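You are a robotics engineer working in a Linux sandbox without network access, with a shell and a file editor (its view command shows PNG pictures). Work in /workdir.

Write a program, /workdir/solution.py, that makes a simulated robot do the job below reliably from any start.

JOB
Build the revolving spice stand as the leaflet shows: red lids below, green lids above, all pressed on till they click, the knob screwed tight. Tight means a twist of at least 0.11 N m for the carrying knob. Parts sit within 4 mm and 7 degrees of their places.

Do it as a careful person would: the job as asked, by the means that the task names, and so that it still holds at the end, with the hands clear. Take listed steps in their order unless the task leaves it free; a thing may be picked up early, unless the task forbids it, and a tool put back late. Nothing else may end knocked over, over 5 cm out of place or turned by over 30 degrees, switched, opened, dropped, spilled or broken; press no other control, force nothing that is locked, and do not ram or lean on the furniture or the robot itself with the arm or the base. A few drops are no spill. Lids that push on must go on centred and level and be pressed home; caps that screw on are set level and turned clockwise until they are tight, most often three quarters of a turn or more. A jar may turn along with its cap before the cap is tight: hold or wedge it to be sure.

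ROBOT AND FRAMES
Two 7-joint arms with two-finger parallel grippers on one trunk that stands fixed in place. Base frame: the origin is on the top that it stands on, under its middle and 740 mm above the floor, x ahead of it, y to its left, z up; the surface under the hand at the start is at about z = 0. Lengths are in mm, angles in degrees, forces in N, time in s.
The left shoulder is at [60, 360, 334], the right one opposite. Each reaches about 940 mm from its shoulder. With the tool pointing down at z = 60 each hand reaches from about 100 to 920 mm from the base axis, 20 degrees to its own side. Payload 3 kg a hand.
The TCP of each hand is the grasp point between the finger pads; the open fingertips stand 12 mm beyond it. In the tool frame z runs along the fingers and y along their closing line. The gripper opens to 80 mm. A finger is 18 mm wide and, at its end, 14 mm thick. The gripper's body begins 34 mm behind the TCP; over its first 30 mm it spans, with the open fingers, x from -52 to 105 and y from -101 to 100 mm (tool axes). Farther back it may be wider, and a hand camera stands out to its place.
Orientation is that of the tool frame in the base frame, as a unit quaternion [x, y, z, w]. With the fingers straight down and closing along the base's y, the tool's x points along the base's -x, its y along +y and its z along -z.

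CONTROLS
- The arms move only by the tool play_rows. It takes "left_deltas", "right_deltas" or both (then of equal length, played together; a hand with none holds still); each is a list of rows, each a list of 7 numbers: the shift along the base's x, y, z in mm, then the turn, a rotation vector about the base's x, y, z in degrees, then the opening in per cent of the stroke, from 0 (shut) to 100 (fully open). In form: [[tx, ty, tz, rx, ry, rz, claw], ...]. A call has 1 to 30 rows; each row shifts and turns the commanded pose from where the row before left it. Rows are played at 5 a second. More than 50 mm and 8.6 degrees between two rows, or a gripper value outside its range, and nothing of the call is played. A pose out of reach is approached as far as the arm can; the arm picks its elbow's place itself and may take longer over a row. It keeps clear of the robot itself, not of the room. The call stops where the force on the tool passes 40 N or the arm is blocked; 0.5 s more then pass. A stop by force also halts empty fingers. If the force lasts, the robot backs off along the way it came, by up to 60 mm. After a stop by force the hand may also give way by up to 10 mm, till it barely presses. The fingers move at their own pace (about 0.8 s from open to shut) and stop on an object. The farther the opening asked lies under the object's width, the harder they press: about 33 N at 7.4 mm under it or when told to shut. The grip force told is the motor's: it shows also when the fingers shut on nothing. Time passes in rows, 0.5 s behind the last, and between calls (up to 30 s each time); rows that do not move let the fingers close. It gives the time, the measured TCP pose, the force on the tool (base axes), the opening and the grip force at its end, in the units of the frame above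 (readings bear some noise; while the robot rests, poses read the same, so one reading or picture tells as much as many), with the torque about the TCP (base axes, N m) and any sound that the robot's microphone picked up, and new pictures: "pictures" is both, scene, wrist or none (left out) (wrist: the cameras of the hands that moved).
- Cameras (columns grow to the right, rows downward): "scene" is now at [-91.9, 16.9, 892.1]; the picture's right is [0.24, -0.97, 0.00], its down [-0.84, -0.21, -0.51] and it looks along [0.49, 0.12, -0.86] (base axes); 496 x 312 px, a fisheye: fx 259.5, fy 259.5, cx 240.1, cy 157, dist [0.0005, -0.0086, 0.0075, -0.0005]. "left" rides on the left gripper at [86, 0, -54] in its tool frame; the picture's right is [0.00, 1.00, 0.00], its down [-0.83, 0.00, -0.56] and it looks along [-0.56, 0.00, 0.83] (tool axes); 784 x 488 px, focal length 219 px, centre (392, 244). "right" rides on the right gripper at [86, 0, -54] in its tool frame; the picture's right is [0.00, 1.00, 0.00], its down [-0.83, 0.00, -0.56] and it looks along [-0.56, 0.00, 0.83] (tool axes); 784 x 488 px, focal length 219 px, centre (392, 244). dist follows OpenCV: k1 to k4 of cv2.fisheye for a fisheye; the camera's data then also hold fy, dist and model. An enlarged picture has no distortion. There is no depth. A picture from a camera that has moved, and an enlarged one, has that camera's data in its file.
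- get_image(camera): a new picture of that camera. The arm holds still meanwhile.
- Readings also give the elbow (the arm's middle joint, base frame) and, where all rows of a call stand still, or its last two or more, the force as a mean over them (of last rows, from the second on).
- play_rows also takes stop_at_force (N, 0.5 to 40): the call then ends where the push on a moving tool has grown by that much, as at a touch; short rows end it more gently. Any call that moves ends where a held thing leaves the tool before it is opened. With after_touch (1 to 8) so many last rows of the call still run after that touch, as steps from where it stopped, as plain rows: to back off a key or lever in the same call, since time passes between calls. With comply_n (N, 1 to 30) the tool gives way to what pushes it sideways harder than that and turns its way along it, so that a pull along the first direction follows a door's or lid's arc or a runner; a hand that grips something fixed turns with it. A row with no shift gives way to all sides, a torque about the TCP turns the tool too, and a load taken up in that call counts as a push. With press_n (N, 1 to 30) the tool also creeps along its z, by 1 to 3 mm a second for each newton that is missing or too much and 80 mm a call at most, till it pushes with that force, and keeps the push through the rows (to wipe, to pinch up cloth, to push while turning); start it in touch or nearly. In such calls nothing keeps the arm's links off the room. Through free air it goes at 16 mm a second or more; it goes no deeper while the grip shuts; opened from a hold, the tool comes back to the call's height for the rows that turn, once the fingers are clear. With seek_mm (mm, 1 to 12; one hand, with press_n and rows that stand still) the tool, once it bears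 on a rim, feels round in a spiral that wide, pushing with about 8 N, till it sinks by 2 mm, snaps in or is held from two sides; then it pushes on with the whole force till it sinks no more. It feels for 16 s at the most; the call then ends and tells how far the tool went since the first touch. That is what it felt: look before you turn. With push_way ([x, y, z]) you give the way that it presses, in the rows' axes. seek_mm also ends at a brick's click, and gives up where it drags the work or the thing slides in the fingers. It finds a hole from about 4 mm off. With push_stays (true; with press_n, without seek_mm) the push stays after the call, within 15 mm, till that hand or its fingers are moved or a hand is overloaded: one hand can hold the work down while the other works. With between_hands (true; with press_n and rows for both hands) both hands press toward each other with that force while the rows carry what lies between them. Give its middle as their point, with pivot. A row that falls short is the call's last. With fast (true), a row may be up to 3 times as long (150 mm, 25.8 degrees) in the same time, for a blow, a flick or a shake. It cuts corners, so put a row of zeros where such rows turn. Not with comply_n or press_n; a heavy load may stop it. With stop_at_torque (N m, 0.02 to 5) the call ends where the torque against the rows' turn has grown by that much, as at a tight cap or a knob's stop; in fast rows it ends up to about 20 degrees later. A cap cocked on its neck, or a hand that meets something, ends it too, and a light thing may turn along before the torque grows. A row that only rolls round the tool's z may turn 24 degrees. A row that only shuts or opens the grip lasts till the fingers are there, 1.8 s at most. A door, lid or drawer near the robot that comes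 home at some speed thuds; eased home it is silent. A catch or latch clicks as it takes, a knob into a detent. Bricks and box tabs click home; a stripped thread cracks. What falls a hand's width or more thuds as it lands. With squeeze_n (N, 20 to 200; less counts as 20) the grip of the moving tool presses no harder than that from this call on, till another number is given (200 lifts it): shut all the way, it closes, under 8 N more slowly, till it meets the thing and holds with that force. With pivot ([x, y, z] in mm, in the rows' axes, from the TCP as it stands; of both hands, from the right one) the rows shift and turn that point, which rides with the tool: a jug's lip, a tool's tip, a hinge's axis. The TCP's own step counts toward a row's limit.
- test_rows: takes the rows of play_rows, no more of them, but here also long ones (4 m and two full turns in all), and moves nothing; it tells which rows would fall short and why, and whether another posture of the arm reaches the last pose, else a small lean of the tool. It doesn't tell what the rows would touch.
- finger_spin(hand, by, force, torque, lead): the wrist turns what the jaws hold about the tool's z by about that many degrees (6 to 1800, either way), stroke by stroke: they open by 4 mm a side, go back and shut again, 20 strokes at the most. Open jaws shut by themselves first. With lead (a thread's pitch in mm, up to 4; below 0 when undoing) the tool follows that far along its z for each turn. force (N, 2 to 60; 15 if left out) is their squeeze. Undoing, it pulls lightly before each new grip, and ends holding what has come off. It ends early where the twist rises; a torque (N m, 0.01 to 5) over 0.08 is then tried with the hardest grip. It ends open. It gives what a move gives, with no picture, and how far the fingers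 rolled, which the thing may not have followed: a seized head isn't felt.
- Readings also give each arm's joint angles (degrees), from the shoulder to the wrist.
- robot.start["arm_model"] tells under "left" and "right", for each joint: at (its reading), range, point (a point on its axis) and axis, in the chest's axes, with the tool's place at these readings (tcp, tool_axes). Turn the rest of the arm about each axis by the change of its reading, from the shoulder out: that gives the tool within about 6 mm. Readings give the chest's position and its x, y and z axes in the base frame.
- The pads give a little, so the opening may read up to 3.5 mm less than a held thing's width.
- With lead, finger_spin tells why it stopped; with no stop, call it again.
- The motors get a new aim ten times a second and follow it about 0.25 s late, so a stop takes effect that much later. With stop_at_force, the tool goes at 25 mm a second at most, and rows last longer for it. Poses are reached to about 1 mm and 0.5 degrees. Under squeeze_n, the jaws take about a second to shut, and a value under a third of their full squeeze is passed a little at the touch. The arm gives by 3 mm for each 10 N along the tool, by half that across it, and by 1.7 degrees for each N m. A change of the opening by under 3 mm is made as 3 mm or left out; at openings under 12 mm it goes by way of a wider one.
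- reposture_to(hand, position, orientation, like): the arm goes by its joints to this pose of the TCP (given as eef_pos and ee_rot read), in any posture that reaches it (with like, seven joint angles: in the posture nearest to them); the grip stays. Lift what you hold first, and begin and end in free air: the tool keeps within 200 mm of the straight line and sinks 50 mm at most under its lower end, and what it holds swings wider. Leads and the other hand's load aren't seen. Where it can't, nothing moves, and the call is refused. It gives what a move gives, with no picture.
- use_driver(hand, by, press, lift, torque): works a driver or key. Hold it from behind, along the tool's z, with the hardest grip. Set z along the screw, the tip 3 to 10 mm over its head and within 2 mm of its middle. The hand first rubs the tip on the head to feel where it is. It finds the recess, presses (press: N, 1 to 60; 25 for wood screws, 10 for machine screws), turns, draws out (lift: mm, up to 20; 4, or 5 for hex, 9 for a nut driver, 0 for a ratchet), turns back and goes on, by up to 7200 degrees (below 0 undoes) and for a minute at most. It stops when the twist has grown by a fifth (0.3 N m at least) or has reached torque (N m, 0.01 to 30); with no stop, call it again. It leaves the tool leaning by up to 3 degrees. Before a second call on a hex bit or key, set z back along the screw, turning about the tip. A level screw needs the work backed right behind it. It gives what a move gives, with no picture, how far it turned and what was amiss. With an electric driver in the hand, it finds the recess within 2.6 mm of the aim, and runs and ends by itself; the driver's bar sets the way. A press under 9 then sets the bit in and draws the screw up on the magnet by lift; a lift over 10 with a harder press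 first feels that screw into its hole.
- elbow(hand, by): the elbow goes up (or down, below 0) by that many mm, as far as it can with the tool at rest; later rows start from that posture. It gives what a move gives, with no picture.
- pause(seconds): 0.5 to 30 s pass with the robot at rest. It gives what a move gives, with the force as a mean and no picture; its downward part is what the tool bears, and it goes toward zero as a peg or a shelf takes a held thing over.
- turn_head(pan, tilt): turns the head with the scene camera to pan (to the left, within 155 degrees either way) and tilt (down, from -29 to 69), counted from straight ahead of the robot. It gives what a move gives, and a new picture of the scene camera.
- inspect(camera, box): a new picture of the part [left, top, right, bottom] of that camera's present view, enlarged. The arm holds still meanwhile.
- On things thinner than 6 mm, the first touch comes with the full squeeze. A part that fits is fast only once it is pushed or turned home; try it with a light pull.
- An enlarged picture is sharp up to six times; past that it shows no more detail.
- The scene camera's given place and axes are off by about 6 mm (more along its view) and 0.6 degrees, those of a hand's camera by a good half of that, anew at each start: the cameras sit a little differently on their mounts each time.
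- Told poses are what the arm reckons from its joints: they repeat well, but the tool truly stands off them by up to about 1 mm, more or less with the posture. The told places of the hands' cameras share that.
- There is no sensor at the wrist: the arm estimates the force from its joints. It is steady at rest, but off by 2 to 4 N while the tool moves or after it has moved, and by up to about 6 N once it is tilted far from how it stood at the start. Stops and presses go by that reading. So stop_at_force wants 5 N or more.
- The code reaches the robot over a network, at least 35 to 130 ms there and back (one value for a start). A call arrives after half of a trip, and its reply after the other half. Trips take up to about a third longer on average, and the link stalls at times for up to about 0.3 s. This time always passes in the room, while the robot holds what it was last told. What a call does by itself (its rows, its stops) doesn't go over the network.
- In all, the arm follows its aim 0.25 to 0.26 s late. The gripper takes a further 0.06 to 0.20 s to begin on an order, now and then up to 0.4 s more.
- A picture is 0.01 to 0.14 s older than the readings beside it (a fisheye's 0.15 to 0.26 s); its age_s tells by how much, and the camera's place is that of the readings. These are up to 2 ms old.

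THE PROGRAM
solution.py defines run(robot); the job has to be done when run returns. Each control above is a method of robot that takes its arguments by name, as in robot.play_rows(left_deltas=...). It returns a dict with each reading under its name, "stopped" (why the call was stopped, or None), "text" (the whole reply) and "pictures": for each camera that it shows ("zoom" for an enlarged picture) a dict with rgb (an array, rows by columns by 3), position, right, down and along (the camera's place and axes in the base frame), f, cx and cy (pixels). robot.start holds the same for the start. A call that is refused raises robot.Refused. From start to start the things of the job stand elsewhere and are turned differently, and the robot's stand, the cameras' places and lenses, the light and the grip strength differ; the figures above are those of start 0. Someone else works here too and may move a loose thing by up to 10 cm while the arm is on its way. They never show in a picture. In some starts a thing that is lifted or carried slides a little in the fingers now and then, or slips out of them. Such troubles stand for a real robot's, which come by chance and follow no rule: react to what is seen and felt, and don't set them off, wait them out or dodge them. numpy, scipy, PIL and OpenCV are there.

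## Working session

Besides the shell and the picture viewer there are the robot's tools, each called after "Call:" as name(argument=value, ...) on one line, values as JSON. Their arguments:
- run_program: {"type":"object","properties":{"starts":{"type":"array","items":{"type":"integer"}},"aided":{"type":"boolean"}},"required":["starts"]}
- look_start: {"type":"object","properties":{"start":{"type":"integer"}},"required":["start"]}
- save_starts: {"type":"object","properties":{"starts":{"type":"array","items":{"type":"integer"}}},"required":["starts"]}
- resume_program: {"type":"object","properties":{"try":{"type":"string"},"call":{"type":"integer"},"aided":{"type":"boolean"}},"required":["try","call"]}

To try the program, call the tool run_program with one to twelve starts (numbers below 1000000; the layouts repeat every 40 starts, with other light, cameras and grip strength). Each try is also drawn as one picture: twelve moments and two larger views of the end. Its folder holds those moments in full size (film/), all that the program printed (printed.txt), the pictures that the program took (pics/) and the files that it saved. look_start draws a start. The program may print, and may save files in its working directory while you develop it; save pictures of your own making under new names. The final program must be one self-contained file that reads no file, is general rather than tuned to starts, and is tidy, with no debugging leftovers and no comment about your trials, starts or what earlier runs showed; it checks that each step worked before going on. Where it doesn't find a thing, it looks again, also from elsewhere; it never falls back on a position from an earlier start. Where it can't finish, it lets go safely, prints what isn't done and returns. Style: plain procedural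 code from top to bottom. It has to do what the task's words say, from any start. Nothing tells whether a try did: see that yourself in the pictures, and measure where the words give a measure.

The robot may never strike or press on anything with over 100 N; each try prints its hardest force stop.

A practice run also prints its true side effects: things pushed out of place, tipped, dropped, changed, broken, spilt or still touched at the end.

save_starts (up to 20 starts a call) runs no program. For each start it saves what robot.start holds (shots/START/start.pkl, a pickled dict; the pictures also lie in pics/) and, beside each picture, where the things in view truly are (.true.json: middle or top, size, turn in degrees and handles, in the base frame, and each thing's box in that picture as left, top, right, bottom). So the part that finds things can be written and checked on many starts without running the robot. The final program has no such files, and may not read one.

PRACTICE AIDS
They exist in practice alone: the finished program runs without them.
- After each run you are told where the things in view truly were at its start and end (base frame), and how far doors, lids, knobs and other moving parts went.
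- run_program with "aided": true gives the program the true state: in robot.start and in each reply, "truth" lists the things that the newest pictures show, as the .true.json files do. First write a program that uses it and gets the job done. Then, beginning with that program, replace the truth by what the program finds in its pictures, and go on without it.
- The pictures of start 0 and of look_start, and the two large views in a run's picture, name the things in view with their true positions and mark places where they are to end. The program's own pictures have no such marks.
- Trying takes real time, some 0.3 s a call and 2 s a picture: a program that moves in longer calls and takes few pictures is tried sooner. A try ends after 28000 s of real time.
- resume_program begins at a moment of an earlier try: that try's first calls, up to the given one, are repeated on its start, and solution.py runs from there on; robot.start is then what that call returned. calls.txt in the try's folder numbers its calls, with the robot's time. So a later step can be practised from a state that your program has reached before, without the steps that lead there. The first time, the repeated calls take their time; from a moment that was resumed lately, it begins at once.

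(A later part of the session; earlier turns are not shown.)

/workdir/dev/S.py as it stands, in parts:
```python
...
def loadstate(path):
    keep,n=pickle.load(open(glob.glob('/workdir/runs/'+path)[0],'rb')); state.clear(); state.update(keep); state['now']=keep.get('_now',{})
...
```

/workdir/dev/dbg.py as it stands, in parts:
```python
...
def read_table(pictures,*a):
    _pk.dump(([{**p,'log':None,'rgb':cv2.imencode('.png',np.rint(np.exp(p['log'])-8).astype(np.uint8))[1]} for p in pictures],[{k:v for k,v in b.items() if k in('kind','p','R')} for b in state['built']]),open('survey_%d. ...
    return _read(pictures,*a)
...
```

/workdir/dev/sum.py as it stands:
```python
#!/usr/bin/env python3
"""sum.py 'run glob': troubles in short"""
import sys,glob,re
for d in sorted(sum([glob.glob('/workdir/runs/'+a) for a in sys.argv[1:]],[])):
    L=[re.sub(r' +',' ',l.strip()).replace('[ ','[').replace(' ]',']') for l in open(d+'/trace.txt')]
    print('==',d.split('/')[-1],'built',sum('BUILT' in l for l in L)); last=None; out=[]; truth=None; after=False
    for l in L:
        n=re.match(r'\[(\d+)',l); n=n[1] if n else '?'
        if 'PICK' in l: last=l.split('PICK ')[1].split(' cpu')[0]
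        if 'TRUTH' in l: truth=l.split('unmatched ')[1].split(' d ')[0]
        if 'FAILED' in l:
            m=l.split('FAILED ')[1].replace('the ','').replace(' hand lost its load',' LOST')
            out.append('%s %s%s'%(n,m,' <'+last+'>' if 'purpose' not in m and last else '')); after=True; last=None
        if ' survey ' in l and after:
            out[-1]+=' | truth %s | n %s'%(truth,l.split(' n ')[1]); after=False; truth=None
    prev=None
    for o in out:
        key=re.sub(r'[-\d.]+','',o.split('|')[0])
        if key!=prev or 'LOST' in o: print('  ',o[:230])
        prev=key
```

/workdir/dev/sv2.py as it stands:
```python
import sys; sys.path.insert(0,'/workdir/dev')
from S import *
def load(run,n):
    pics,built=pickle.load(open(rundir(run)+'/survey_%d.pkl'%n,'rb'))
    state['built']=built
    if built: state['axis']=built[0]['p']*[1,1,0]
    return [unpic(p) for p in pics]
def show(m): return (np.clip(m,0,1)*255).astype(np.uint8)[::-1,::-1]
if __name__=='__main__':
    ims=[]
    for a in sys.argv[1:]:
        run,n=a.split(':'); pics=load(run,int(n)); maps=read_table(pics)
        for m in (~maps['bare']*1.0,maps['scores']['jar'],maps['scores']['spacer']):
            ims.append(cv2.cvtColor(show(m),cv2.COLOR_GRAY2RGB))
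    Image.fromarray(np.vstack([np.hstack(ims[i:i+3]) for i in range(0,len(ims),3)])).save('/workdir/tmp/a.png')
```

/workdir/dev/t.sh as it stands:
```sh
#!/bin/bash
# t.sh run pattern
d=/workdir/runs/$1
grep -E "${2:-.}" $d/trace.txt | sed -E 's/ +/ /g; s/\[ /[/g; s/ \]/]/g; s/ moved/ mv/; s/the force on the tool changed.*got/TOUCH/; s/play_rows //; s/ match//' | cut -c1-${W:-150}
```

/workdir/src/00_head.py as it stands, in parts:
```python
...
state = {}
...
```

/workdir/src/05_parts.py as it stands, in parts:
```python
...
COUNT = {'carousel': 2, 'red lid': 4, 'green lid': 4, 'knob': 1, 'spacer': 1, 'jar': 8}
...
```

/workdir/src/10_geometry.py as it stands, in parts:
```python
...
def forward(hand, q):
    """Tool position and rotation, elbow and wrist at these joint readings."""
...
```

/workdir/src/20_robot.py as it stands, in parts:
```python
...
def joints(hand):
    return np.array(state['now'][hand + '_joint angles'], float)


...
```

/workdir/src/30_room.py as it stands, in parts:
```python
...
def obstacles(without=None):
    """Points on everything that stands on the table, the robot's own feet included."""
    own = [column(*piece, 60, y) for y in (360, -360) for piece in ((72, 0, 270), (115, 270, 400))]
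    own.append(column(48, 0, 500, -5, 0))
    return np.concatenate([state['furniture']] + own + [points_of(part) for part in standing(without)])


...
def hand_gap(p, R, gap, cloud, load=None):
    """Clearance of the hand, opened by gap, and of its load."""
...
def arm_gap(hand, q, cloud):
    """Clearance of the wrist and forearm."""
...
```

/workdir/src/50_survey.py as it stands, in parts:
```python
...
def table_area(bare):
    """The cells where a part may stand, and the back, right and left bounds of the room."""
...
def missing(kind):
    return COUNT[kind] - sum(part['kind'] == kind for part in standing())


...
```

Call:
run_program(starts=[2,4,5,6], aided=true)

```text
start 2: the program ran to its end; ended at 1523 s after 1253 calls; force stops 0; side effects: none; picture: runs/033_start2/film.png
truly, at the start (base frame, mm): spice stand foot middle [359.0, 66.0, 81.0], turned -9.0 degrees; jar carousel middle [483.0, 268.0, 15.0], turned -89.0 degrees; spice jar middle [222.0, 469.0, 34.0], turned -95.0 degrees; spice jar middle [348.0, 210.0, 34.0], turned 175.0 degrees; spice jar middle [306.0, 346.0, 34.0], turned 166.0 degrees; spice jar middle [497.0, 461.0, 34.0], turned -19.0 degrees; jar carousel middle [659.0, -108.0, 15.0], turned -109.0 degrees; spice jar middle [493.0, -170.0, 34.0], turned -64.0 degrees; spice jar middle [333.0, -414.0, 34.0], turned 71.0 degrees; spice jar middle [516.0, -342.0, 34.0], turned 128.0 degrees; spice jar middle [450.0, -436.0, 34.0], turned 79.0 degrees; spacer tube middle [553.0, 401.0, 35.0], turned -120.0 degrees; jar lid middle [544.0, 42.0, 9.0], turned -7.0 degrees; jar lid middle [100.0, 37.0, 9.0], turned 68.0 degrees; jar lid middle [126.0, 199.0, 9.0], turned -4.0 degrees; jar lid middle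 [292.0, -188.0, 9.0], turned -68.0 degrees
truly, at the end (base frame, mm): 
Looking again: the right hand lost its load on purpose: jar at [ 530. -238.  212.].
Looking again: the red lid is not where it was.
Looking again: the left hand stopped short: stopped in row 15 (left hand): the arm was blocked (hand on something outside); the commanded pose is now the measured one.
Looking again: the right hand lost its load on purpose: red lid at [406.  40. 210.].
Looking again: the red lid has moved.
Looking again: the red lid has moved.
Looking again: the red lid is not where it was.
Looking again: the left hand lost its load on purpose: red lid at [ 284. -119.  116.].
Looking again: the left hand lost its load on purpose: red lid at [387. -92.  85.].
Not done: red lid, spacer, carousel, jar, jar, jar, jar, green lid, green lid, green lid, green lid, knob.

start 4: the program ran to its end; ended at 8255 s after 4534 calls; force stops 0; side effects: none; picture: runs/033_start4/film.png
truly, at the start (base frame, mm): spice stand foot middle [379.0, 87.0, 81.0], turned -86.0 degrees; jar carousel middle [501.0, 283.0, 15.0], turned -98.0 degrees; spice jar middle [298.0, 545.0, 34.0], turned -145.0 degrees; spice jar middle [277.0, 218.0, 34.0], turned 156.0 degrees; spice jar middle [441.0, 435.0, 34.0], turned 180.0 degrees; spice jar middle [539.0, 569.0, 34.0], turned 141.0 degrees; jar carousel middle [545.0, -112.0, 15.0], turned -78.0 degrees; spice jar middle [563.0, 33.0, 34.0], turned 24.0 degrees; spice jar middle [371.0, -365.0, 34.0], turned -79.0 degrees; spice jar middle [499.0, -336.0, 34.0], turned 106.0 degrees; spice jar middle [222.0, -390.0, 34.0], turned 44.0 degrees; spacer tube middle [213.0, 53.0, 35.0], turned -74.0 degrees; jar lid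 middle [202.0, -25.0, 9.0], turned -40.0 degrees; jar lid middle [144.0, 80.0, 9.0], turned 85.0 degrees; jar lid middle [538.0, 473.0, 9.0], turned 153.0 degrees; jar lid middle [529.0, -264.0, 9.0], turned 111.0 degrees
truly, at the end (base frame, mm): spice stand foot middle [379.0, 87.0, 81.0], turned -86.0 degrees; jar carousel middle [378.0, 86.0, 135.0], turned -74.0 degrees; spice jar middle [405.0, 134.0, 158.0], turned 112.0 degrees; spice jar middle [333.0, 112.0, 58.0], turned -142.0 degrees; spice jar middle [354.0, 40.0, 58.0], turned 34.0 degrees; spice jar middle [715.0, 670.0, 22.0], turned 119.0 degrees; jar carousel middle [379.0, 87.0, 35.0], turned -73.0 degrees; spice jar middle [427.0, 63.0, 58.0], turned 40.0 degrees; spice jar middle [386.0, -306.0, 22.0], turned -14.0 degrees; spice jar middle [519.0, -4.0, 22.0], turned -25.0 degrees; jar lid middle [354.0, 40.0, 91.0], turned 41.0 degrees; jar lid middle [427.0, 63.0, 91.0], turned 156.0 degrees; jar lid middle [214.0, -240.0, 9.0], turned -51.0 degrees; jar lid middle [253.0, 385.0, 9.0], turned -87.0 degrees; jar lid middle [318.0, -79.0, 9.0], turned 129.0 degrees; jar lid middle [462.0, 522.0, 9.0], turned 67.0 degrees
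 the left hand finds no way to the jar.
Planning anew: the right hand finds no way to the jar.
Planning anew: the left hand finds no way to the jar.
Planning anew: the right hand finds no way to the jar.
Planning anew: the left hand finds no way to the jar.
Planning anew: the right hand finds no way to the jar.
Planning anew: the left hand finds no way to the jar.
Planning anew: the right hand finds no way to the jar.
Planning anew: the left hand finds no way to the jar.
Planning anew: the right hand finds no way to the jar.
Planning anew: the left hand finds no way to the jar.
Planning anew: the right hand finds no way to the jar.
Planning anew: the left hand finds no way to the jar.
Planning anew: the right hand finds no way to the jar.
Planning anew: the left hand finds no way to the jar.
Planning anew: the right hand finds no way to the jar.
Planning anew: the left hand finds no way to the jar.
Planning anew: the right hand finds no way to the jar.
Planning anew: the left hand finds no way to the jar.
Planning anew: the right hand finds no way to the jar.
Planning anew: the left hand finds no way to the jar.
Planning anew: the right hand finds no way to the jar.
Planning anew: the left hand finds no way to the jar.
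Planning anew: the right hand finds no way to the jar.
Planning anew: the left hand finds no way to the jar.
Planning anew: the right hand finds no way to the jar.
Planning anew: the left hand finds no way to the jar.
Planning anew: the right hand finds no way to the jar.
Planning anew: the left hand finds no way to the jar.
Planning anew: the right hand finds no way to the jar.
Planning anew: the left hand finds no way to the jar.
Planning anew: the right hand finds no way to the jar.
Planning anew: the left hand finds no way to the jar.
Planning anew: the right hand finds no way to the jar.
Planning anew: the left hand finds no way to the jar.
Planning anew: the right hand finds no way to the jar.
Planning anew: the left hand finds no way to the jar.
Planning anew: the right hand finds no way to the jar.
Planning anew: the left hand finds no way to the jar.
Planning anew: the right hand finds no way to the jar.
Planning anew: the left hand finds no way to the jar.
Planning anew: the right hand finds no way to the jar.
Planning anew: the left hand finds no way to the jar.
Planning anew: the right hand finds no way to the jar.
Looking again: the work does not get on.
Not done: jar, jar, jar, green lid, green lid, green lid, green lid, knob.

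start 5: the program ran to its end; ended at 1364 s after 1175 calls; force stops 2, the hardest at 61 N; side effects: none; picture: runs/033_start5/film.png
truly, at the start (base frame, mm): spice stand foot middle [334.0, -131.0, 81.0], turned -77.0 degrees; jar carousel middle [423.0, 55.0, 15.0], turned -93.0 degrees; spice jar middle [288.0, -7.0, 34.0], turned -112.0 degrees; spice jar middle [264.0, 167.0, 34.0], turned 118.0 degrees; spice jar middle [429.0, 291.0, 34.0], turned -64.0 degrees; spice jar middle [226.0, 394.0, 34.0], turned 118.0 degrees; jar carousel middle [613.0, -219.0, 15.0], turned -96.0 degrees; spice jar middle [652.0, -382.0, 34.0], turned -122.0 degrees; spice jar middle [262.0, -298.0, 34.0], turned 56.0 degrees; spice jar middle [361.0, -387.0, 34.0], turned 96.0 degrees; spacer tube middle [205.0, -166.0, 35.0], turned 65.0 degrees; jar lid middle [473.0, -175.0, 9.0], turned -157.0 degrees; jar lid middle [460.0, -495.0, 9.0], turned 124.0 degrees; jar lid middle [165.0, 243.0, 9.0], turned 172.0 degrees; jar lid middle [348.0, -462.0, 9.0], turned 134.0 degrees; jar lid middle [93.0, -208.0, 9.0], turned 68.0 degrees
truly, at the end (base frame, mm): spice stand foot middle [334.0, -132.0, 81.0], turned -77.0 degrees; jar carousel middle [423.0, 55.0, 15.0], turned -93.0 degrees; spice jar middle [363.0, -176.0, 58.0], turned -96.0 degrees; spice jar middle [304.0, -84.0, 59.0], turned 148.0 degrees; spice jar middle [289.0, -161.0, 58.0], turned 149.0 degrees; spice jar middle [226.0, 394.0, 34.0], turned 118.0 degrees; jar carousel middle [334.0, -131.0, 35.0], turned 167.0 degrees; spice jar middle [381.0, -103.0, 58.0], turned -106.0 degrees; spice jar middle [258.0, -296.0, 34.0], turned 55.0 degrees; spice jar middle [318.0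, -330.0, 22.0], turned 176.0 degrees; spice jar middle [213.0, -381.0, 34.0], turned 26.0 degrees; spacer tube middle [328.0, -106.0, 53.0], turned 129.0 degrees; jar lid middle [381.0, -103.0, 91.0], turned -97.0 degrees; jar lid middle [363.0, -176.0, 91.0], turned -71.0 degrees; jar lid middle [289.0, -161.0, 91.0], turned -112.0 degrees; jar lid middle [303.0, -82.0, 92.0], turned -121.0 degrees
Looking again: the left hand lost its load on purpose: carousel at [ 577. -179.  151.].
Looking again: the left hand lost its load on purpose: jar at [ 329. -276.  148.].
Looking again: the left hand stopped short: stopped in row 13 (left hand): the force on the tool passed its limit at 40 N (the readings are from after the stop); the commanded pose is now the measured one.
Looking again: the right hand lost its load on purpose: red lid at [ 408. -236.  144.].
Planning anew: the right hand finds no way to the red lid.
Looking again: the left hand lost its load on purpose: spacer at [ 335. -132.  260.].
Looking again: the left hand stopped short: stopped in row 13 (left hand): the force on the tool passed its limit at 61 N (the readings are from after the stop); the commanded pose is now the measured one.
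Looking again: the left hand stopped short: stopped in row 13 (left hand): the arm was blocked (hand on something outside); the commanded pose is now the measured one.
Looking again: the left hand stopped short: stopped in row 3 (left hand): the arm was blocked (hand on something outside); the commanded pose is now the measured one.
Looking again: the left hand stopped short: stopped in row 13 (left hand): the arm was blocked (hand on something outside); the commanded pose is now the measured one.
Looking again: the left hand stopped short: stopped in row 13 (left hand): the arm was blocked (hand on something outside); the commanded pose is now the measured one.
Not done: spacer, carousel, jar, jar, jar, jar, green lid, green lid, green lid, green lid, knob.

start 6: the program ran to its end; ended at 1028 s after 882 calls; force stops 0; side effects: none; picture: runs/033_start6/film.png
truly, at the start (base frame, mm): spice stand foot middle [409.0, -221.0, 81.0], turned -98.0 degrees; jar carousel middle [477.0, 94.0, 15.0], turned -94.0 degrees; spice jar middle [217.0, 284.0, 34.0], turned -163.0 degrees; spice jar middle [519.0, 388.0, 34.0], turned -18.0 degrees; spice jar middle [328.0, 130.0, 34.0], turned 40.0 degrees; spice jar middle [493.0, -79.0, 34.0], turned -11.0 degrees; jar carousel middle [666.0, -238.0, 15.0], turned -81.0 degrees; spice jar middle [419.0, -347.0, 34.0], turned 70.0 degrees; spice jar middle [317.0, -387.0, 34.0], turned -5.0 degrees; spice jar middle [315.0, -580.0, 34.0], turned 62.0 degrees; spice jar middle [414.0, -543.0, 34.0], turned 163.0 degrees; spacer tube middle [252.0, -334.0, 35.0], turned -118.0 degrees; jar lid middle [307.0, 36.0, 9.0], turned -4.0 degrees; jar lid middle [146.0, -43.0, 9.0], turned -164.0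 degrees; jar lid middle [412.0, 368.0, 9.0], turned -54.0 degrees; jar lid middle [269.0, -228.0, 9.0], turned 136.0 degrees
truly, at the end (base frame, mm): spice stand foot middle [409.0, -220.0, 81.0], turned -98.0 degrees; jar carousel middle [391.0, -30.0, 18.0], turned -39.0 degrees; spice jar middle [217.0, 284.0, 34.0], turned -163.0 degrees; spice jar middle [519.0, 388.0, 34.0], turned -18.0 degrees; spice jar middle [328.0, 130.0, 34.0], turned 40.0 degrees; spice jar middle [496.0, -61.0, 34.0], turned -23.0 degrees; jar carousel middle [445.0, -313.0, 25.0], turned -74.0 degrees; spice jar middle [486.0, -417.0, 34.0], turned 62.0 degrees; spice jar middle [317.0, -387.0, 34.0], turned -5.0 degrees; spice jar middle [315.0, -580.0, 34.0], turned 62.0 degrees; spice jar middle [414.0, -543.0, 34.0], turned 163.0 degrees; spacer tube middle [252.0, -334.0, 35.0], turned -118.0 degrees; jar lid middle [307.0, 36.0, 9.0], turned -4.0 degrees; jar lid middle [146.0, -43.0, 9.0], turned -164.0 degrees; jar lid middle [412.0, 368.0, 9.0], turned -54.0 degrees; jar lid middle [269.0, -228.0, 9.0], turned 136.0 degrees
Looking again: the carousel has moved.
Looking again: the right hand lost its load on purpose: carousel at [ 380. -240.  223.].
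Looking again: the right hand lost its load on purpose: carousel at [ 462. -235.  210.].
Looking again: no carousel is to be seen.
Looking again: no carousel is to be seen.
Looking again: no carousel is to be seen.
Not done: carousel, jar, jar, jar, jar, red lid, red lid, red lid, red lid, spacer, carousel, jar, jar, jar, jar, green lid, green lid, green lid, green lid, knob.
```

```bash
cd /workdir && python3 dev/sum.py '033_*' | cut -c1-220 | head -70
```

```text
== 033_start2 built 8
   196 right LOST on purpose: jar at [530. -238. 212.] | truth spice jar [428. -401. 22.] tilt 90 | n 21 kno 372 -151L 0.46; jar 449 -440 0.69; jar 461 -395L 0.81
   402 red lid is not where it was <red lid right [544. 40.98 -0.06] tilt 0>
   499 left hand stopped short: stopped in row 15 (left hand): arm was blocked (hand on something outside); commanded pose is now measured one | truth jar lid [548. -16. 9.] tilt 0 | n 21 kno 373 -150L 0.36; jar 449 -440
   680 right LOST on purpose: red lid at [406. 40. 210.] | truth jar lid [529. -11. 9.] tilt 180 | n 21 red 529 -11I 0.81; kno 372 -151L 0.44; jar 461 -394L 0.80
   776 red lid has moved <red lid left [529.39 -11.8 18.43] tilt -25> | truth None | n 21 red 529 -11I 0.76; kno 372 -151L 0.43; jar 461 -394L 0.78
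   987 red lid is not where it was <red lid right [501. -93. 22.67] tilt 62> | truth jar lid [538. -91. 9.] tilt 180 | n 21 red 538 -92I 0.87; kno 372 -151L 0.45; jar 461 -394L 0.81
   1089 left LOST on purpose: red lid at [284. -119. 116.] | truth jar lid [310. -95. 9.] tilt 180 | n 21 red 310 -97I 0.74; kno 372 -150L 0.38; jar 449 -440 0.68; jar 461 -394L 0.81
   1248 left LOST on purpose: red lid at [387. -92. 85.]
== 033_start4 built 12
   155 carousel is not where it was <carousel right [544.16 -110.91 -0.06] tilt 0> | truth jar carousel [496. -74. 15.] tilt 0 | n 21 kno 394 -157L 0.50
   282 right LOST <carousel right [496.03 -74.68 0.13] tilt 0> | truth jar carousel [497. -80. 15.] tilt 0 | n 21 kno 395 -157L 0.49
   467 right LOST on purpose: jar at [505. -48. 216.] | truth spice jar [516. -80. 34.] tilt 0 | n 21 kno 394 -157L 0.44; jar 515 -79 0.57
   629 right LOST <jar right [370.25 -364.21 0.21] tilt -15> | truth spice jar [386. -306. 22.] tilt 90 | n 21 kno 394 -157L 0.49; jar 377 -338L 0.96
   743 left LOST on purpose: jar at [548. 529. 272.] | truth spice jar [715. 670. 22.] tilt 90 | n 21 kno 394 -157L 0.47; jar 377 -338L 0.94; jar 743 686L 0.92
   945 right LOST on purpose: red lid at [353. 38. 143.] | truth None | n 20 kno 395 -157L 0.44; jar 377 -338L 0.97; jar 743 686L 0.95
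   1163 right LOST on purpose: jar at [489. -70. 150.] | truth spice jar [519. -4. 22.] tilt 90 | n 21 kno 395 -157L 0.49; jar 377 -338L 0.95; jar 504 -34L 0.96; jar 743 686L 0.93
   1240 left hand finds no way to jar <jar left [377.11 -338.66 22.7] tilt 70>
   1253 right hand finds no way to jar <jar right [391.15 -281.79 22.3] tilt 62>
   1260 left hand finds no way to jar <jar left [378.07 -341.16 22.19] tilt 70>
   1274 right hand finds no way to jar <jar right [391.36 -281.84 22.29] tilt 62>
   1281 left hand finds no way to jar <jar left [377.73 -340.99 22.42] tilt 70>
   1295 right hand finds no way to jar <jar right [390.88 -281.9 22.6] tilt 62>
   1302 left hand finds no way to jar <jar left [377.95 -340.91 22.35] tilt 70>
   1315 right hand finds no way to jar <jar right [391.06 -281.97 22.34] tilt 62>
   1322 left hand finds no way to jar <jar left [377.99 -340.94 22.42] tilt 70>
   1335 right hand finds no way to jar <jar right [391.11 -281.8 22.39] tilt 62>
   1342 left hand finds no way to jar <jar left [378.1 -340.92 22.21] tilt 70>
   1356 right hand finds no way to jar <jar right [391.01 -281.85 22.25] tilt 62>
   1363 left hand finds no way to jar <jar left [378.01 -341.14 22.37] tilt 70>
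   1376 right hand finds no way to jar <jar right [391.25 -281.98 22.36] tilt 62>
   1383 left hand finds no way to jar <jar left [377.87 -341. 22.3] tilt 70>
   1396 right hand finds no way to jar <jar right [390.98 -281.86 22.49] tilt 62>
   1403 left hand finds no way to jar <jar left [377.93 -340.95 22.1] tilt 70>
   1416 right hand finds no way to jar <jar right [391.06 -281.97 22.29] tilt 62>
   1423 left hand finds no way to jar <jar left [377.97 -340.88 22.33] tilt 70>
   1436 right hand finds no way to jar <jar right [391.19 -281.8 22.31] tilt 62>
   1443 left hand finds no way to jar <jar left [378.16 -341.08 22.38] tilt 70>
   1456 right hand finds no way to jar <jar right [391.33 -281.77 22.34] tilt 62>
   1463 left hand finds no way to jar <jar left [377.83 -340.98 22.47] tilt 70>
   1476 right hand finds no way to jar <jar right [391.1 -281.84 22.41] tilt 62>
   1483 left hand finds no way to jar <jar left [377.9 -341.08 22.31] tilt 70>
   1496 right hand finds no way to jar <jar right [391.04 -282.05 22.43] tilt 62>
   1503 left hand finds no way to jar <jar left [378.09 -341.16 22.28] tilt 70>
   1516 right hand finds no way to jar <jar right [391.07 -281.87 22.3] tilt 62>
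   1523 left hand finds no way to jar <jar left [377.75 -340.66 22.26] tilt 70>
   1536 right hand finds no way to jar <jar right [391.17 -281.75 22.26] tilt 62>
   1543 left hand finds no way to jar <jar left [378.02 -341.01 22.33] tilt 70>
   1556 right hand finds no way to jar <jar right [391.25 -281.74 22.33] tilt 62>
   1563 left hand finds no way to jar <jar left [377.91 -340.85 22.19] tilt 70>
   1576 right hand finds no way to jar <jar right [391.25 -281.81 22.28] tilt 62>
   1583 left hand finds no way to jar <jar left [378.2 -341.03 22.36] tilt 70>
   1596 right hand finds no way to jar <jar right [391.13 -281.8 22.5] tilt 62>
   1603 left hand finds no way to jar <jar left [377.98 -341. 22.44] tilt 70>
   1616 right hand finds no way to jar <jar right [391.3 -281.66 22.43] tilt 62>
   1623 left hand finds no way to jar <jar left [378.06 -340.79 22.3] tilt 70>
   1637 right hand finds no way to jar <jar right [391.15 -281.88 22.41] tilt 62>
   1644 left hand finds no way to jar <jar left [378.07 -340.92 22.19] tilt 70>
   1657 right hand finds no way to jar <jar right [391.4 -282.06 22.38] tilt 62>
   1664 left hand finds no way to jar <jar left [377.95 -340.98 22.29] tilt 70>
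   1678 right hand finds no way to jar <jar right [391.14 -282.09 22.4] tilt 62>
   1685 left hand finds no way to jar <jar left [377.96 -340.97 22.16] tilt 70>
   1698 right hand finds no way to jar <jar right [391.09 -281.98 22.34] tilt 62>
   1705 left hand finds no way to jar <jar left [377.85 -340.88 22.34] tilt 70>
   1718 right hand finds no way to jar <jar right [391.15 -281.83 22.54] tilt 62>
   1725 left hand finds no way to jar <jar left [378.1 -340.88 22.49] tilt 70>
   1738 right hand finds no way to jar <jar right [391.09 -281.79 22.49] tilt 62>
   1745 left hand finds no way to jar <jar left [378.12 -341.01 22.28] tilt 70>
   1758 right hand finds no way to jar <jar right [391.07 -281.78 22.32] tilt 62>
   1765 left hand finds no way to jar <jar left [377.94 -340.92 22.19] tilt 70>Traceback (most recent call last):
  File "/workdir/dev/sum.py", line 19, in <module>
    if key!=prev or 'LOST' in o: print('  ',o[:230])
                                 ~~~~~^^^^^^^^^^^^^^
BrokenPipeError: [Errno 32] Broken pipe
```

```bash
cd /workdir && python3 dev/sum.py '033_start5' '033_start6' | cut -c1-260 | head -22; for s in 2 5; do grep -E 'blocked|passed its limit' runs/033_start$s/trace.txt | grep play_rows | sed -E 's/ +/ /g' | cut -c1-170; done; W=200 dev/t.sh 033_start2 '.' | awk -F'[[ ]' '$2>=455 && $2<=500' | grep -v 'fit' | tail -5; W=200 dev/t.sh 033_start2 'fit' | awk -F'[[ ]' '$2>=480 && $2<=500' | tail -4
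```

```text
== 033_start5 built 9
   163 left LOST on purpose: carousel at [577. -179. 151.] | truth jar carousel [614. -222. 15.] tilt 0 | n 21 kno 323 -301L 0.52
   383 left LOST on purpose: jar at [329. -276. 148.]
   469 left hand stopped short: stopped in row 13 (left hand): force on tool passed its limit at 40 N (readings are from after stop); commanded pose is now measured one | truth spice jar [318. -330. 22.] tilt 90 | n 21 kno 315 -237L 
   608 right LOST on purpose: red lid at [408. -236. 144.] | truth jar lid [428. -266. 9.] tilt 0 | n 21 kno 315 -237L 0.42; jar 319 -294L 0.72
   806 right hand finds no way to red lid <red lid right [162.89 243.74 -0.09] tilt 30>
   862 left LOST on purpose: spacer at [335. -132. 260.]
   927 left hand stopped short: stopped in row 13 (left hand): force on tool passed its limit at 61 N (readings are from after stop); commanded pose is now measured one
   984 left hand stopped short: stopped in row 13 (left hand): arm was blocked (hand on something outside); commanded pose is now measured one
== 033_start6 built 0
   169 carousel has moved <carousel right [668.04 -237.53 -0.11] tilt 0> | truth jar carousel [584. -205. 15.] tilt 0 | n 21 kno 411 -56L 0.60
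   306 right LOST on purpose: carousel at [380. -240. 223.] | truth jar carousel [381. -267. 94.] tilt 72 | n 20 kno 411 -56L 0.59; jar 421 -349 0.57
   461 right LOST on purpose: carousel at [462. -235. 210.] | truth spice jar [486. -417. 34.] tilt 0 | n 18
   596 no carousel is to be seen | truth None | n 18
   880 no carousel is to be seen
[499 t=578] play_rows left {} p [725.4, 497.2, 332.1] F [-2.2, 1.6, 1.7] T [-0.35, -0.02, 0.05] open 80.0 | the left wrist leant on something, up to 42 N / stops so far: 
[469 t=577] play_rows left {} p [690.2, 386.4, 370.1] F [-0.6, 0.0, 0.4] T [-0.05, -0.17, 0.13] open 79.8 | the left wrist leant on something, up to 53 N / hardest press 
[927 t=1096] play_rows left {} p [688.7, 385.1, 365.1] F [-0.3, -0.2, 0.4] T [0.02, -0.01, 0.07] open 79.8 | the left wrist leant on something, up to 38 N / hardest press
[984 t=1156] play_rows left {} p [705.5, 411.1, 421.0] F [0.2, -0.4, 1.4] T [0.08, 0.06, 0.02] open 79.8 | the left wrist leant on something, up to 67 N / hardest press o
[1050 t=1228] play_rows left {} p [673.5, 393.9, 333.1] F [0.2, 0.0, -0.5] T [0.05, -0.01, 0.01] open 79.8 | the left wrist leant on something, up to 221 N / hardest pres
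[1111 t=1295] play_rows left {} p [688.0, 383.8, 365.1] F [0.5, -1.4, 1.0] T [0.1, 0.14, -0.02] open 79.8 | the left wrist leant on something, up to 41 N / hardest press 
[1173 t=1361] play_rows left {} p [706.4, 410.6, 421.5] F [0.4, -1.6, 1.6] T [0.1, -0.03, -0.03] open 79.8 | the left wrist leant on something, up to 72 N / hardest press
[461 t=526] REFUSED reposture_to it found no way there; nothing mv
[499 t=578] left {} p [725.4, 497.2, 332.1] F [-2.2, 1.6, 1.7] T [-0.35, -0.02, 0.05] open 80.0 | the left wrist leant on something, up to 42 N / stops so far: 1 / stopped in row 15 (left hand): the a
[499 t=578] FAILED the left hand stopped short: stopped in row 15 (left hand): the arm was blocked (hand on something outside); the commanded pose is now the measured one
[499 t=578] SAVED failed_499
[497 t=573] fit 132 jar 0.72 p [222.2 468.97 0.2] mv [-2.8 3.97 0.2] turn [0. -0. 0.01]
[497 t=573] fit 133 jar 0.15 p [189.56 437.59 21.89] mv [-1.44 -27.41 -0.01] turn [-0. 0. 41.02]
[497 t=573] fit 134 jar 0.13 p [189.1 437.8 21.89] mv [-0.45 0.21 -0.01] turn [-0. 0. -0.09]
[497 t=573] fit 135 jar 0.29 p [221.07 469.4 67.98] mv [-3.93 4.4 -0.02] turn [0. -0. 0.03]
```

```bash
cd /workdir && cat > dev/c1.py <<'E'
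import sys; sys.path.insert(0,'/workdir/dev')
from S import *
import sv2
for f in ('033_start2/failed_499.pkl','033_start5/failed_469.pkl','033_start5/failed_927.pkl','033_start5/failed_984.pkl','033_start5/failed_1050.pkl'):
    loadstate(f); q=joints('left'); p,R,e,w=forward('left',q); c=obstacles()
    print(f,'walls',np.array(state['walls']),'q',q,'wrist',w,'gap hand %.0f arm %.0f'%(hand_gap(p,R,80,c),arm_gap('left',q,c)),'missing',{k:missing(k) for k in COUNT if missing(k)})
ims=[]
for run,n in (('033_start5',3),('033_start2',3)):
    pics=sv2.load(run,n); maps=read_table(pics); free,walls=table_area(maps['bare'])
    for m in (~maps['bare']*1.0,maps['scores']['jar']*free*2,maps['scores']['anything']*free): ims.append(cv2.cvtColor(sv2.show(m),cv2.COLOR_GRAY2RGB))
top=np.vstack([np.hstack(ims[i:i+3]) for i in range(0,len(ims),3)])
film=sorted(glob.glob('/workdir/runs/033_start5/film/*'))
b=np.hstack([cv2.resize(np.array(Image.open(x).convert('RGB')),(top.shape[1]//2,500)) for x in (film[-1],film[-2])])
Image.fromarray(np.vstack([top,b])).save('/workdir/tmp/a.png')
E
python3 dev/c1.py
```

```text
033_start2/failed_499.pkl walls [ 819. -627.  814.] q [-13.5  42.6   5.6  53.   -7.1 104.   -9.2] wrist [713.04 482.71 556.5 ] gap hand -35 arm 36 missing {'jar': 1}
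033_start5/failed_469.pkl walls [ 771. -801.  667.] q [-1.1 25.8 -1.4 74.8 -0.2 95.7 -5.4] wrist [664.   382.14 593.11] gap hand -37 arm 37 missing {'spacer': 1, 'jar': 5}
033_start5/failed_927.pkl walls [ 771. -801.  667.] q [-1.2 25.8 -1.1 75.5 -0.4 95.4 -5. ] wrist [664.15 380.98 588.29] gap hand -37 arm 37 missing {'spacer': 1, 'jar': 4}
033_start5/failed_984.pkl walls [ 771. -801.  664.] q [ -2.4  27.5  -2.4  65.   -0.5 100.  -11.6] wrist [664.79 401.93 642.03] gap hand -39 arm 36 missing {'knob': 1, 'spacer': 1, 'jar': 4}
033_start5/failed_1050.pkl walls [ 771. -801.  667.] q [-2.  25.7 -1.1 80.1 -0.6 94.5 -2.9] wrist [662.59 389.62 557.83] gap hand -34 arm 38 missing {'spacer': 1, 'jar': 4}
```

View /workdir/tmp/a.png

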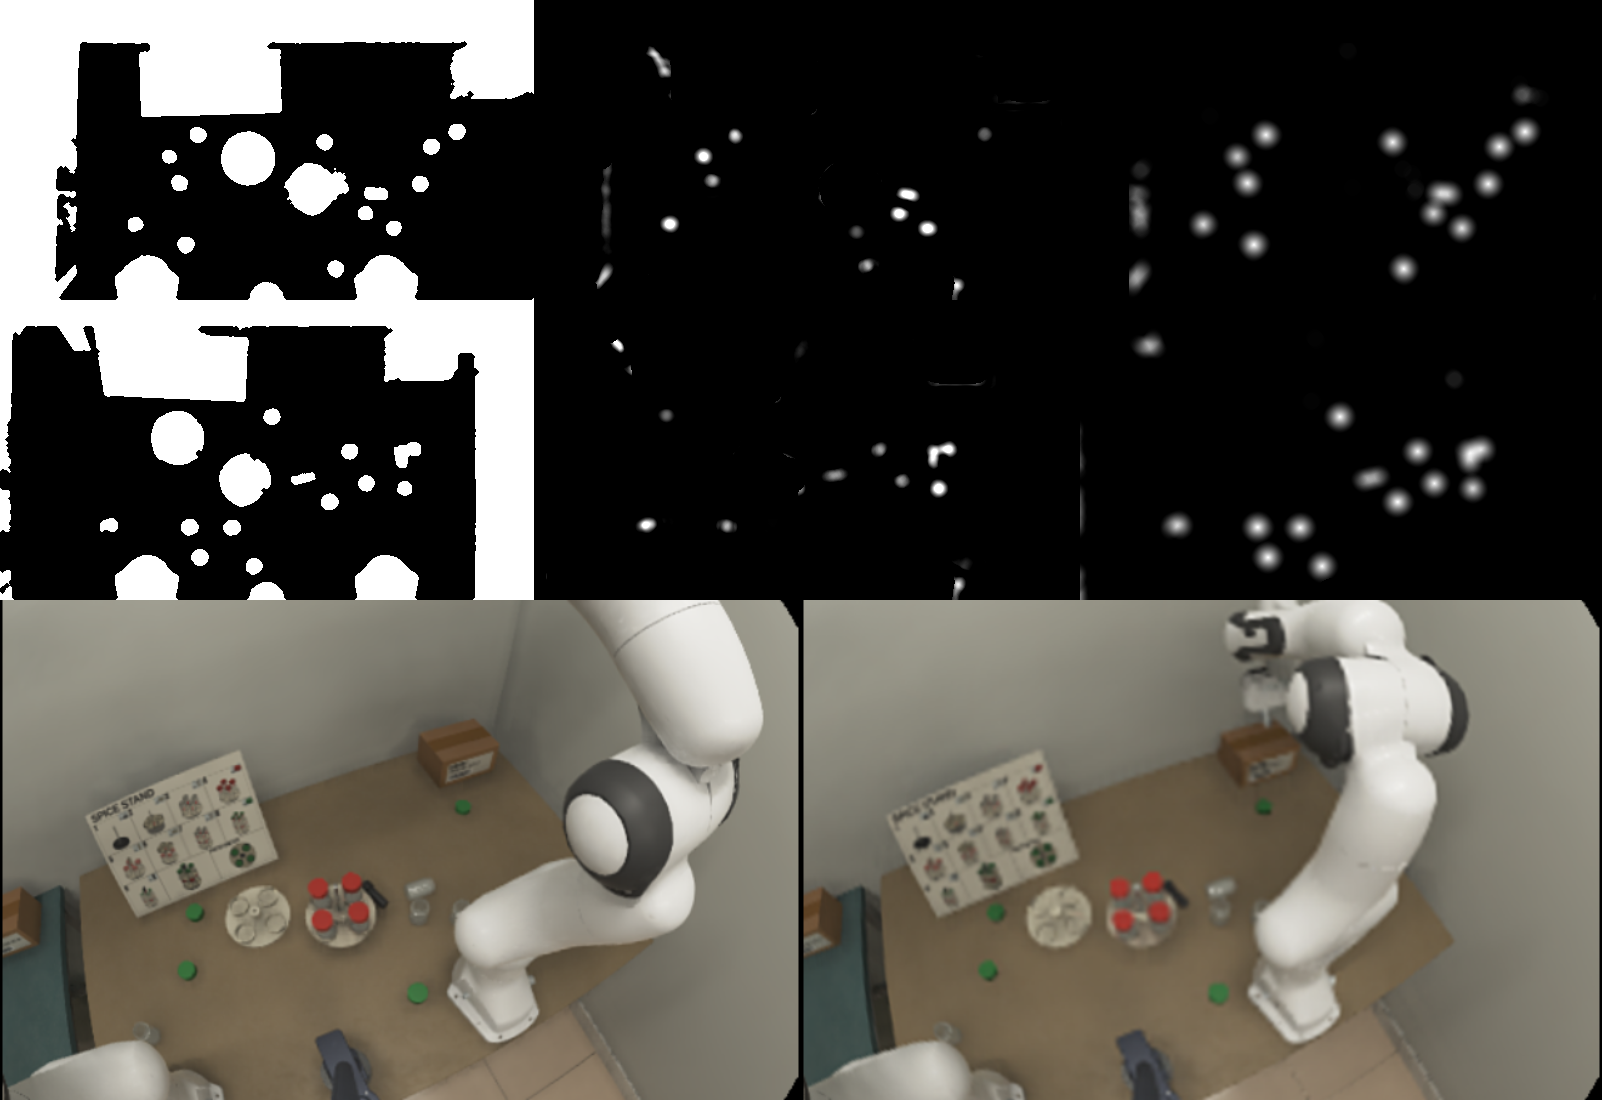

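```bash
cd /workdir && W=210 dev/t.sh 033_start2 '.' | awk -F'[[ ]' '($2>=765 && $2<=777) || ($2>=955 && $2<=987)' | grep -v 'jar 0\|SAVED\|survey' | cut -c1-200
```

```text
[766 t=893] left {} p [441.8, -192.0, 329.4] F [0.4, 0.9, 1.5] T [-0.24, 0.13, 0.12] open 79.8 | stops so far: 1
[767 t=895] reposture_to left {} p [442.2, -191.9, 330.3] F [0.5, 1.0, -1.3] T [-0.24, 0.31, -0.09] open 79.8 | stops so far: 1
[768 t=895] PICK red lid left [529.39 -11.8 18.43] tilt -25 cpu 57
[770 t=902] left {} p [534.3, -10.7, 92.4] F [0.1, 3.1, 2.5] T [-0.37, 0.07, 0.11] open 61.7 | stops so far: 1
[771 t=903] reposture_to left {} p [534.3, -10.8, 91.9] F [-0.2, 2.3, 2.3] T [-0.42, 0.02, 0.1] open 61.7 | stops so far: 1
[772 t=903] fit 212 red lid 0.97 p [528.24 -10.59 17.95] mv [-1.16 1.21 -0.47] turn [0. -0. -0.38]
[773 t=904] left {} p [533.2, -9.2, 61.7] F [0.1, 0.7, 3.4] T [-0.27, 0.08, 0.07] open 61.7 | stops so far: 1
[774 t=904] fit 213 red lid 0.97 p [527.9 -10.4 17.82] mv [-0.34 0.19 -0.13] turn [-0. -0. 0.45]
[775 t=907] left {'stop_at_force': 9} p [533.1, -9.2, 16.2] F [0.7, 0.5, 0.9] T [-0.29, 0.31, -0.04] open 61.7 | stops so far: 1
[776 t=907] fit 214 red lid 0.63 p [524.58 -10.92 17.55] mv [-3.66 -0.33 -0.4] turn [0. -0. 0.89]
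[776 t=907] FAILED the red lid has mv
[777 t=908] left {} p [533.1, -9.3, 16.4] F [0.6, 0.4, 1.0] T [-0.28, 0.3, -0.05] open 61.7 | stops so far: 1
[956 t=1119] left {} p [224.6, 464.9, 330.2] F [-0.5, -0.1, 0.3] T [-0.06, 0.14, -0.08] open 79.8 | stops so far: 1
[957 t=1120] reposture_to left {} p [224.9, 465.0, 330.1] F [1.8, 0.4, 2.6] T [-0.18, 0.28, 0.08] open 79.8 | stops so far: 1
[960 t=1127] left {} p [442.3, -192.0, 330.2] F [-0.3, -0.3, 0.2] T [-0.07, 0.07, 0.03] open 79.8 | stops so far: 1
[961 t=1129] reposture_to left {} p [442.4, -192.2, 330.1] F [-0.7, 2.1, -0.2] T [-0.34, 0.18, -0.03] open 79.8 | stops so far: 1
[962 t=1129] PICK red lid left [529.42 -12.06 18.41] tilt -25 cpu 73
[964 t=1136] left {} p [534.3, -10.7, 91.3] F [-1.8, -0.1, 2.0] T [-0.17, -0.14, 0.17] open 61.7 | stops so far: 1
[965 t=1137] reposture_to left {} p [534.4, -11.1, 92.0] F [-2.7, -2.6, 0.9] T [0.13, -0.03, -0.07] open 61.7 | stops so far: 1
[966 t=1137] fit 271 red lid 0.99 p [527.88 -10.39 17.86] mv [-1.54 1.67 -0.55] turn [0. 0. -0.49]
[967 t=1138] left {} p [532.3, -8.8, 60.9] F [-0.5, -0.4, 2.3] T [-0.09, 0.13, -0.13] open 61.7 | stops so far: 1
[968 t=1138] fit 272 red lid 0.96 p [528.19 -10.3 17.63] mv [0.3 0.09 -0.23] turn [0. -0. 0.2]
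[969 t=1141] left {'stop_at_force': 9} p [532.4, -8.5, 16.5] F [-0.5, 0.9, 2.2] T [-0.2, -0.03, 0.14] open 61.7 | stops so far: 1
[970 t=1141] fit 273 red lid 0.67 p [525.2 -11.16 17.73] mv [-2.69 -0.77 -0.13] turn [0. -0. 0.62]
[971 t=1143] left {} p [532.3, -8.5, 16.2] F [-0.5, 1.0, 2.4] T [-0.19, -0.04, 0.15] open 44.8 | stops so far: 1
[972 t=1144] left {} p [533.0, -9.0, 91.8] F [-1.3, -1.0, 0.6] T [-0.02, 0.06, -0.03] open 44.8 | stops so far: 1
[974 t=1149] left {} p [501.9, -94.2, 102.5] F [1.7, 0.9, 1.0] T [0.04, 0.23, 0.17] open 44.8 | stops so far: 1
[975 t=1150] reposture_to left {} p [502.8, -94.2, 103.0] F [1.6, 1.5, 0.7] T [0.03, 0.16, 0.0] open 44.8 | stops so far: 1
[976 t=1150] fit 274 red lid 0.89 p [501.08 -92.7 97.99] mv [-0.44 -1.1 0.18] turn [0.03 -0.06 -0.12]
[977 t=1152] left {} p [502.8, -94.7, 47.6] F [0.7, 2.3, 1.8] T [0.03, 0.31, -0.12] open 44.8 | stops so far: 1
[978 t=1153] left {'stop_at_force': 6} p [502.7, -94.2, 35.1] F [0.8, 3.0, 2.0] T [-0.03, 0.16, -0.13] open 44.8 | stops so far: 1
[978 t=1153] TRUTH unmatched jar lid [510. -93. 31.] tilt 90 d 1 hands [503. -94. 35.] [473. -360. 783.]
[978 t=1153] LOWER red lid by 12 (6,) rel [142.2 -158.4 30.08] False lag -0.6
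[979 t=1154] left {} p [502.7, -94.3, 35.1] F [0.7, 3.0, 2.2] T [-0.03, 0.16, -0.13] open 61.8 | stops so far: 1
[979 t=1154] TRUTH unmatched jar lid [538. -91. 9.] tilt 180 d 174 hands [503. -94. 35.] [473. -360. 783.]
[980 t=1155] left {} p [502.5, -94.1, 111.0] F [1.5, 2.4, -1.5] T [0.07, 0.01, -0.1] open 61.8 | stops so far: 1
[980 t=1155] PICK red lid right [501. -93. 22.67] tilt 62 cpu 74
[982 t=1162] left {} p [471.7, 360.0, 783.8] F [-0.1, -0.4, 0.0] T [0.09, 0.06, 0.11] open 61.8 | stops so far: 1
[983 t=1164] reposture_to left {} p [472.6, 359.8, 783.4] F [-0.2, 1.5, 0.9] T [-0.2, 0.04, -0.04] open 61.8 | stops so far: 1
[985 t=1169] right {} p [517.3, -92.3, 102.5] F [1.1, -3.5, -1.6] T [0.48, 0.21, 0.07] open 62.0 | stops so far: 1
[986 t=1170] reposture_to right {} p [517.2, -93.2, 103.0] F [3.0, -2.7, -0.4] T [0.28, 0.14, 0.0] open 62.0 | stops so far: 1
[987 t=1170] fit 275 red lid 0.02 p [512.47 -80.93 22.67] mv [11.47 12.07 0.] turn [-0. -0. -7.69]
[987 t=1170] FAILED the red lid is not where it was
```

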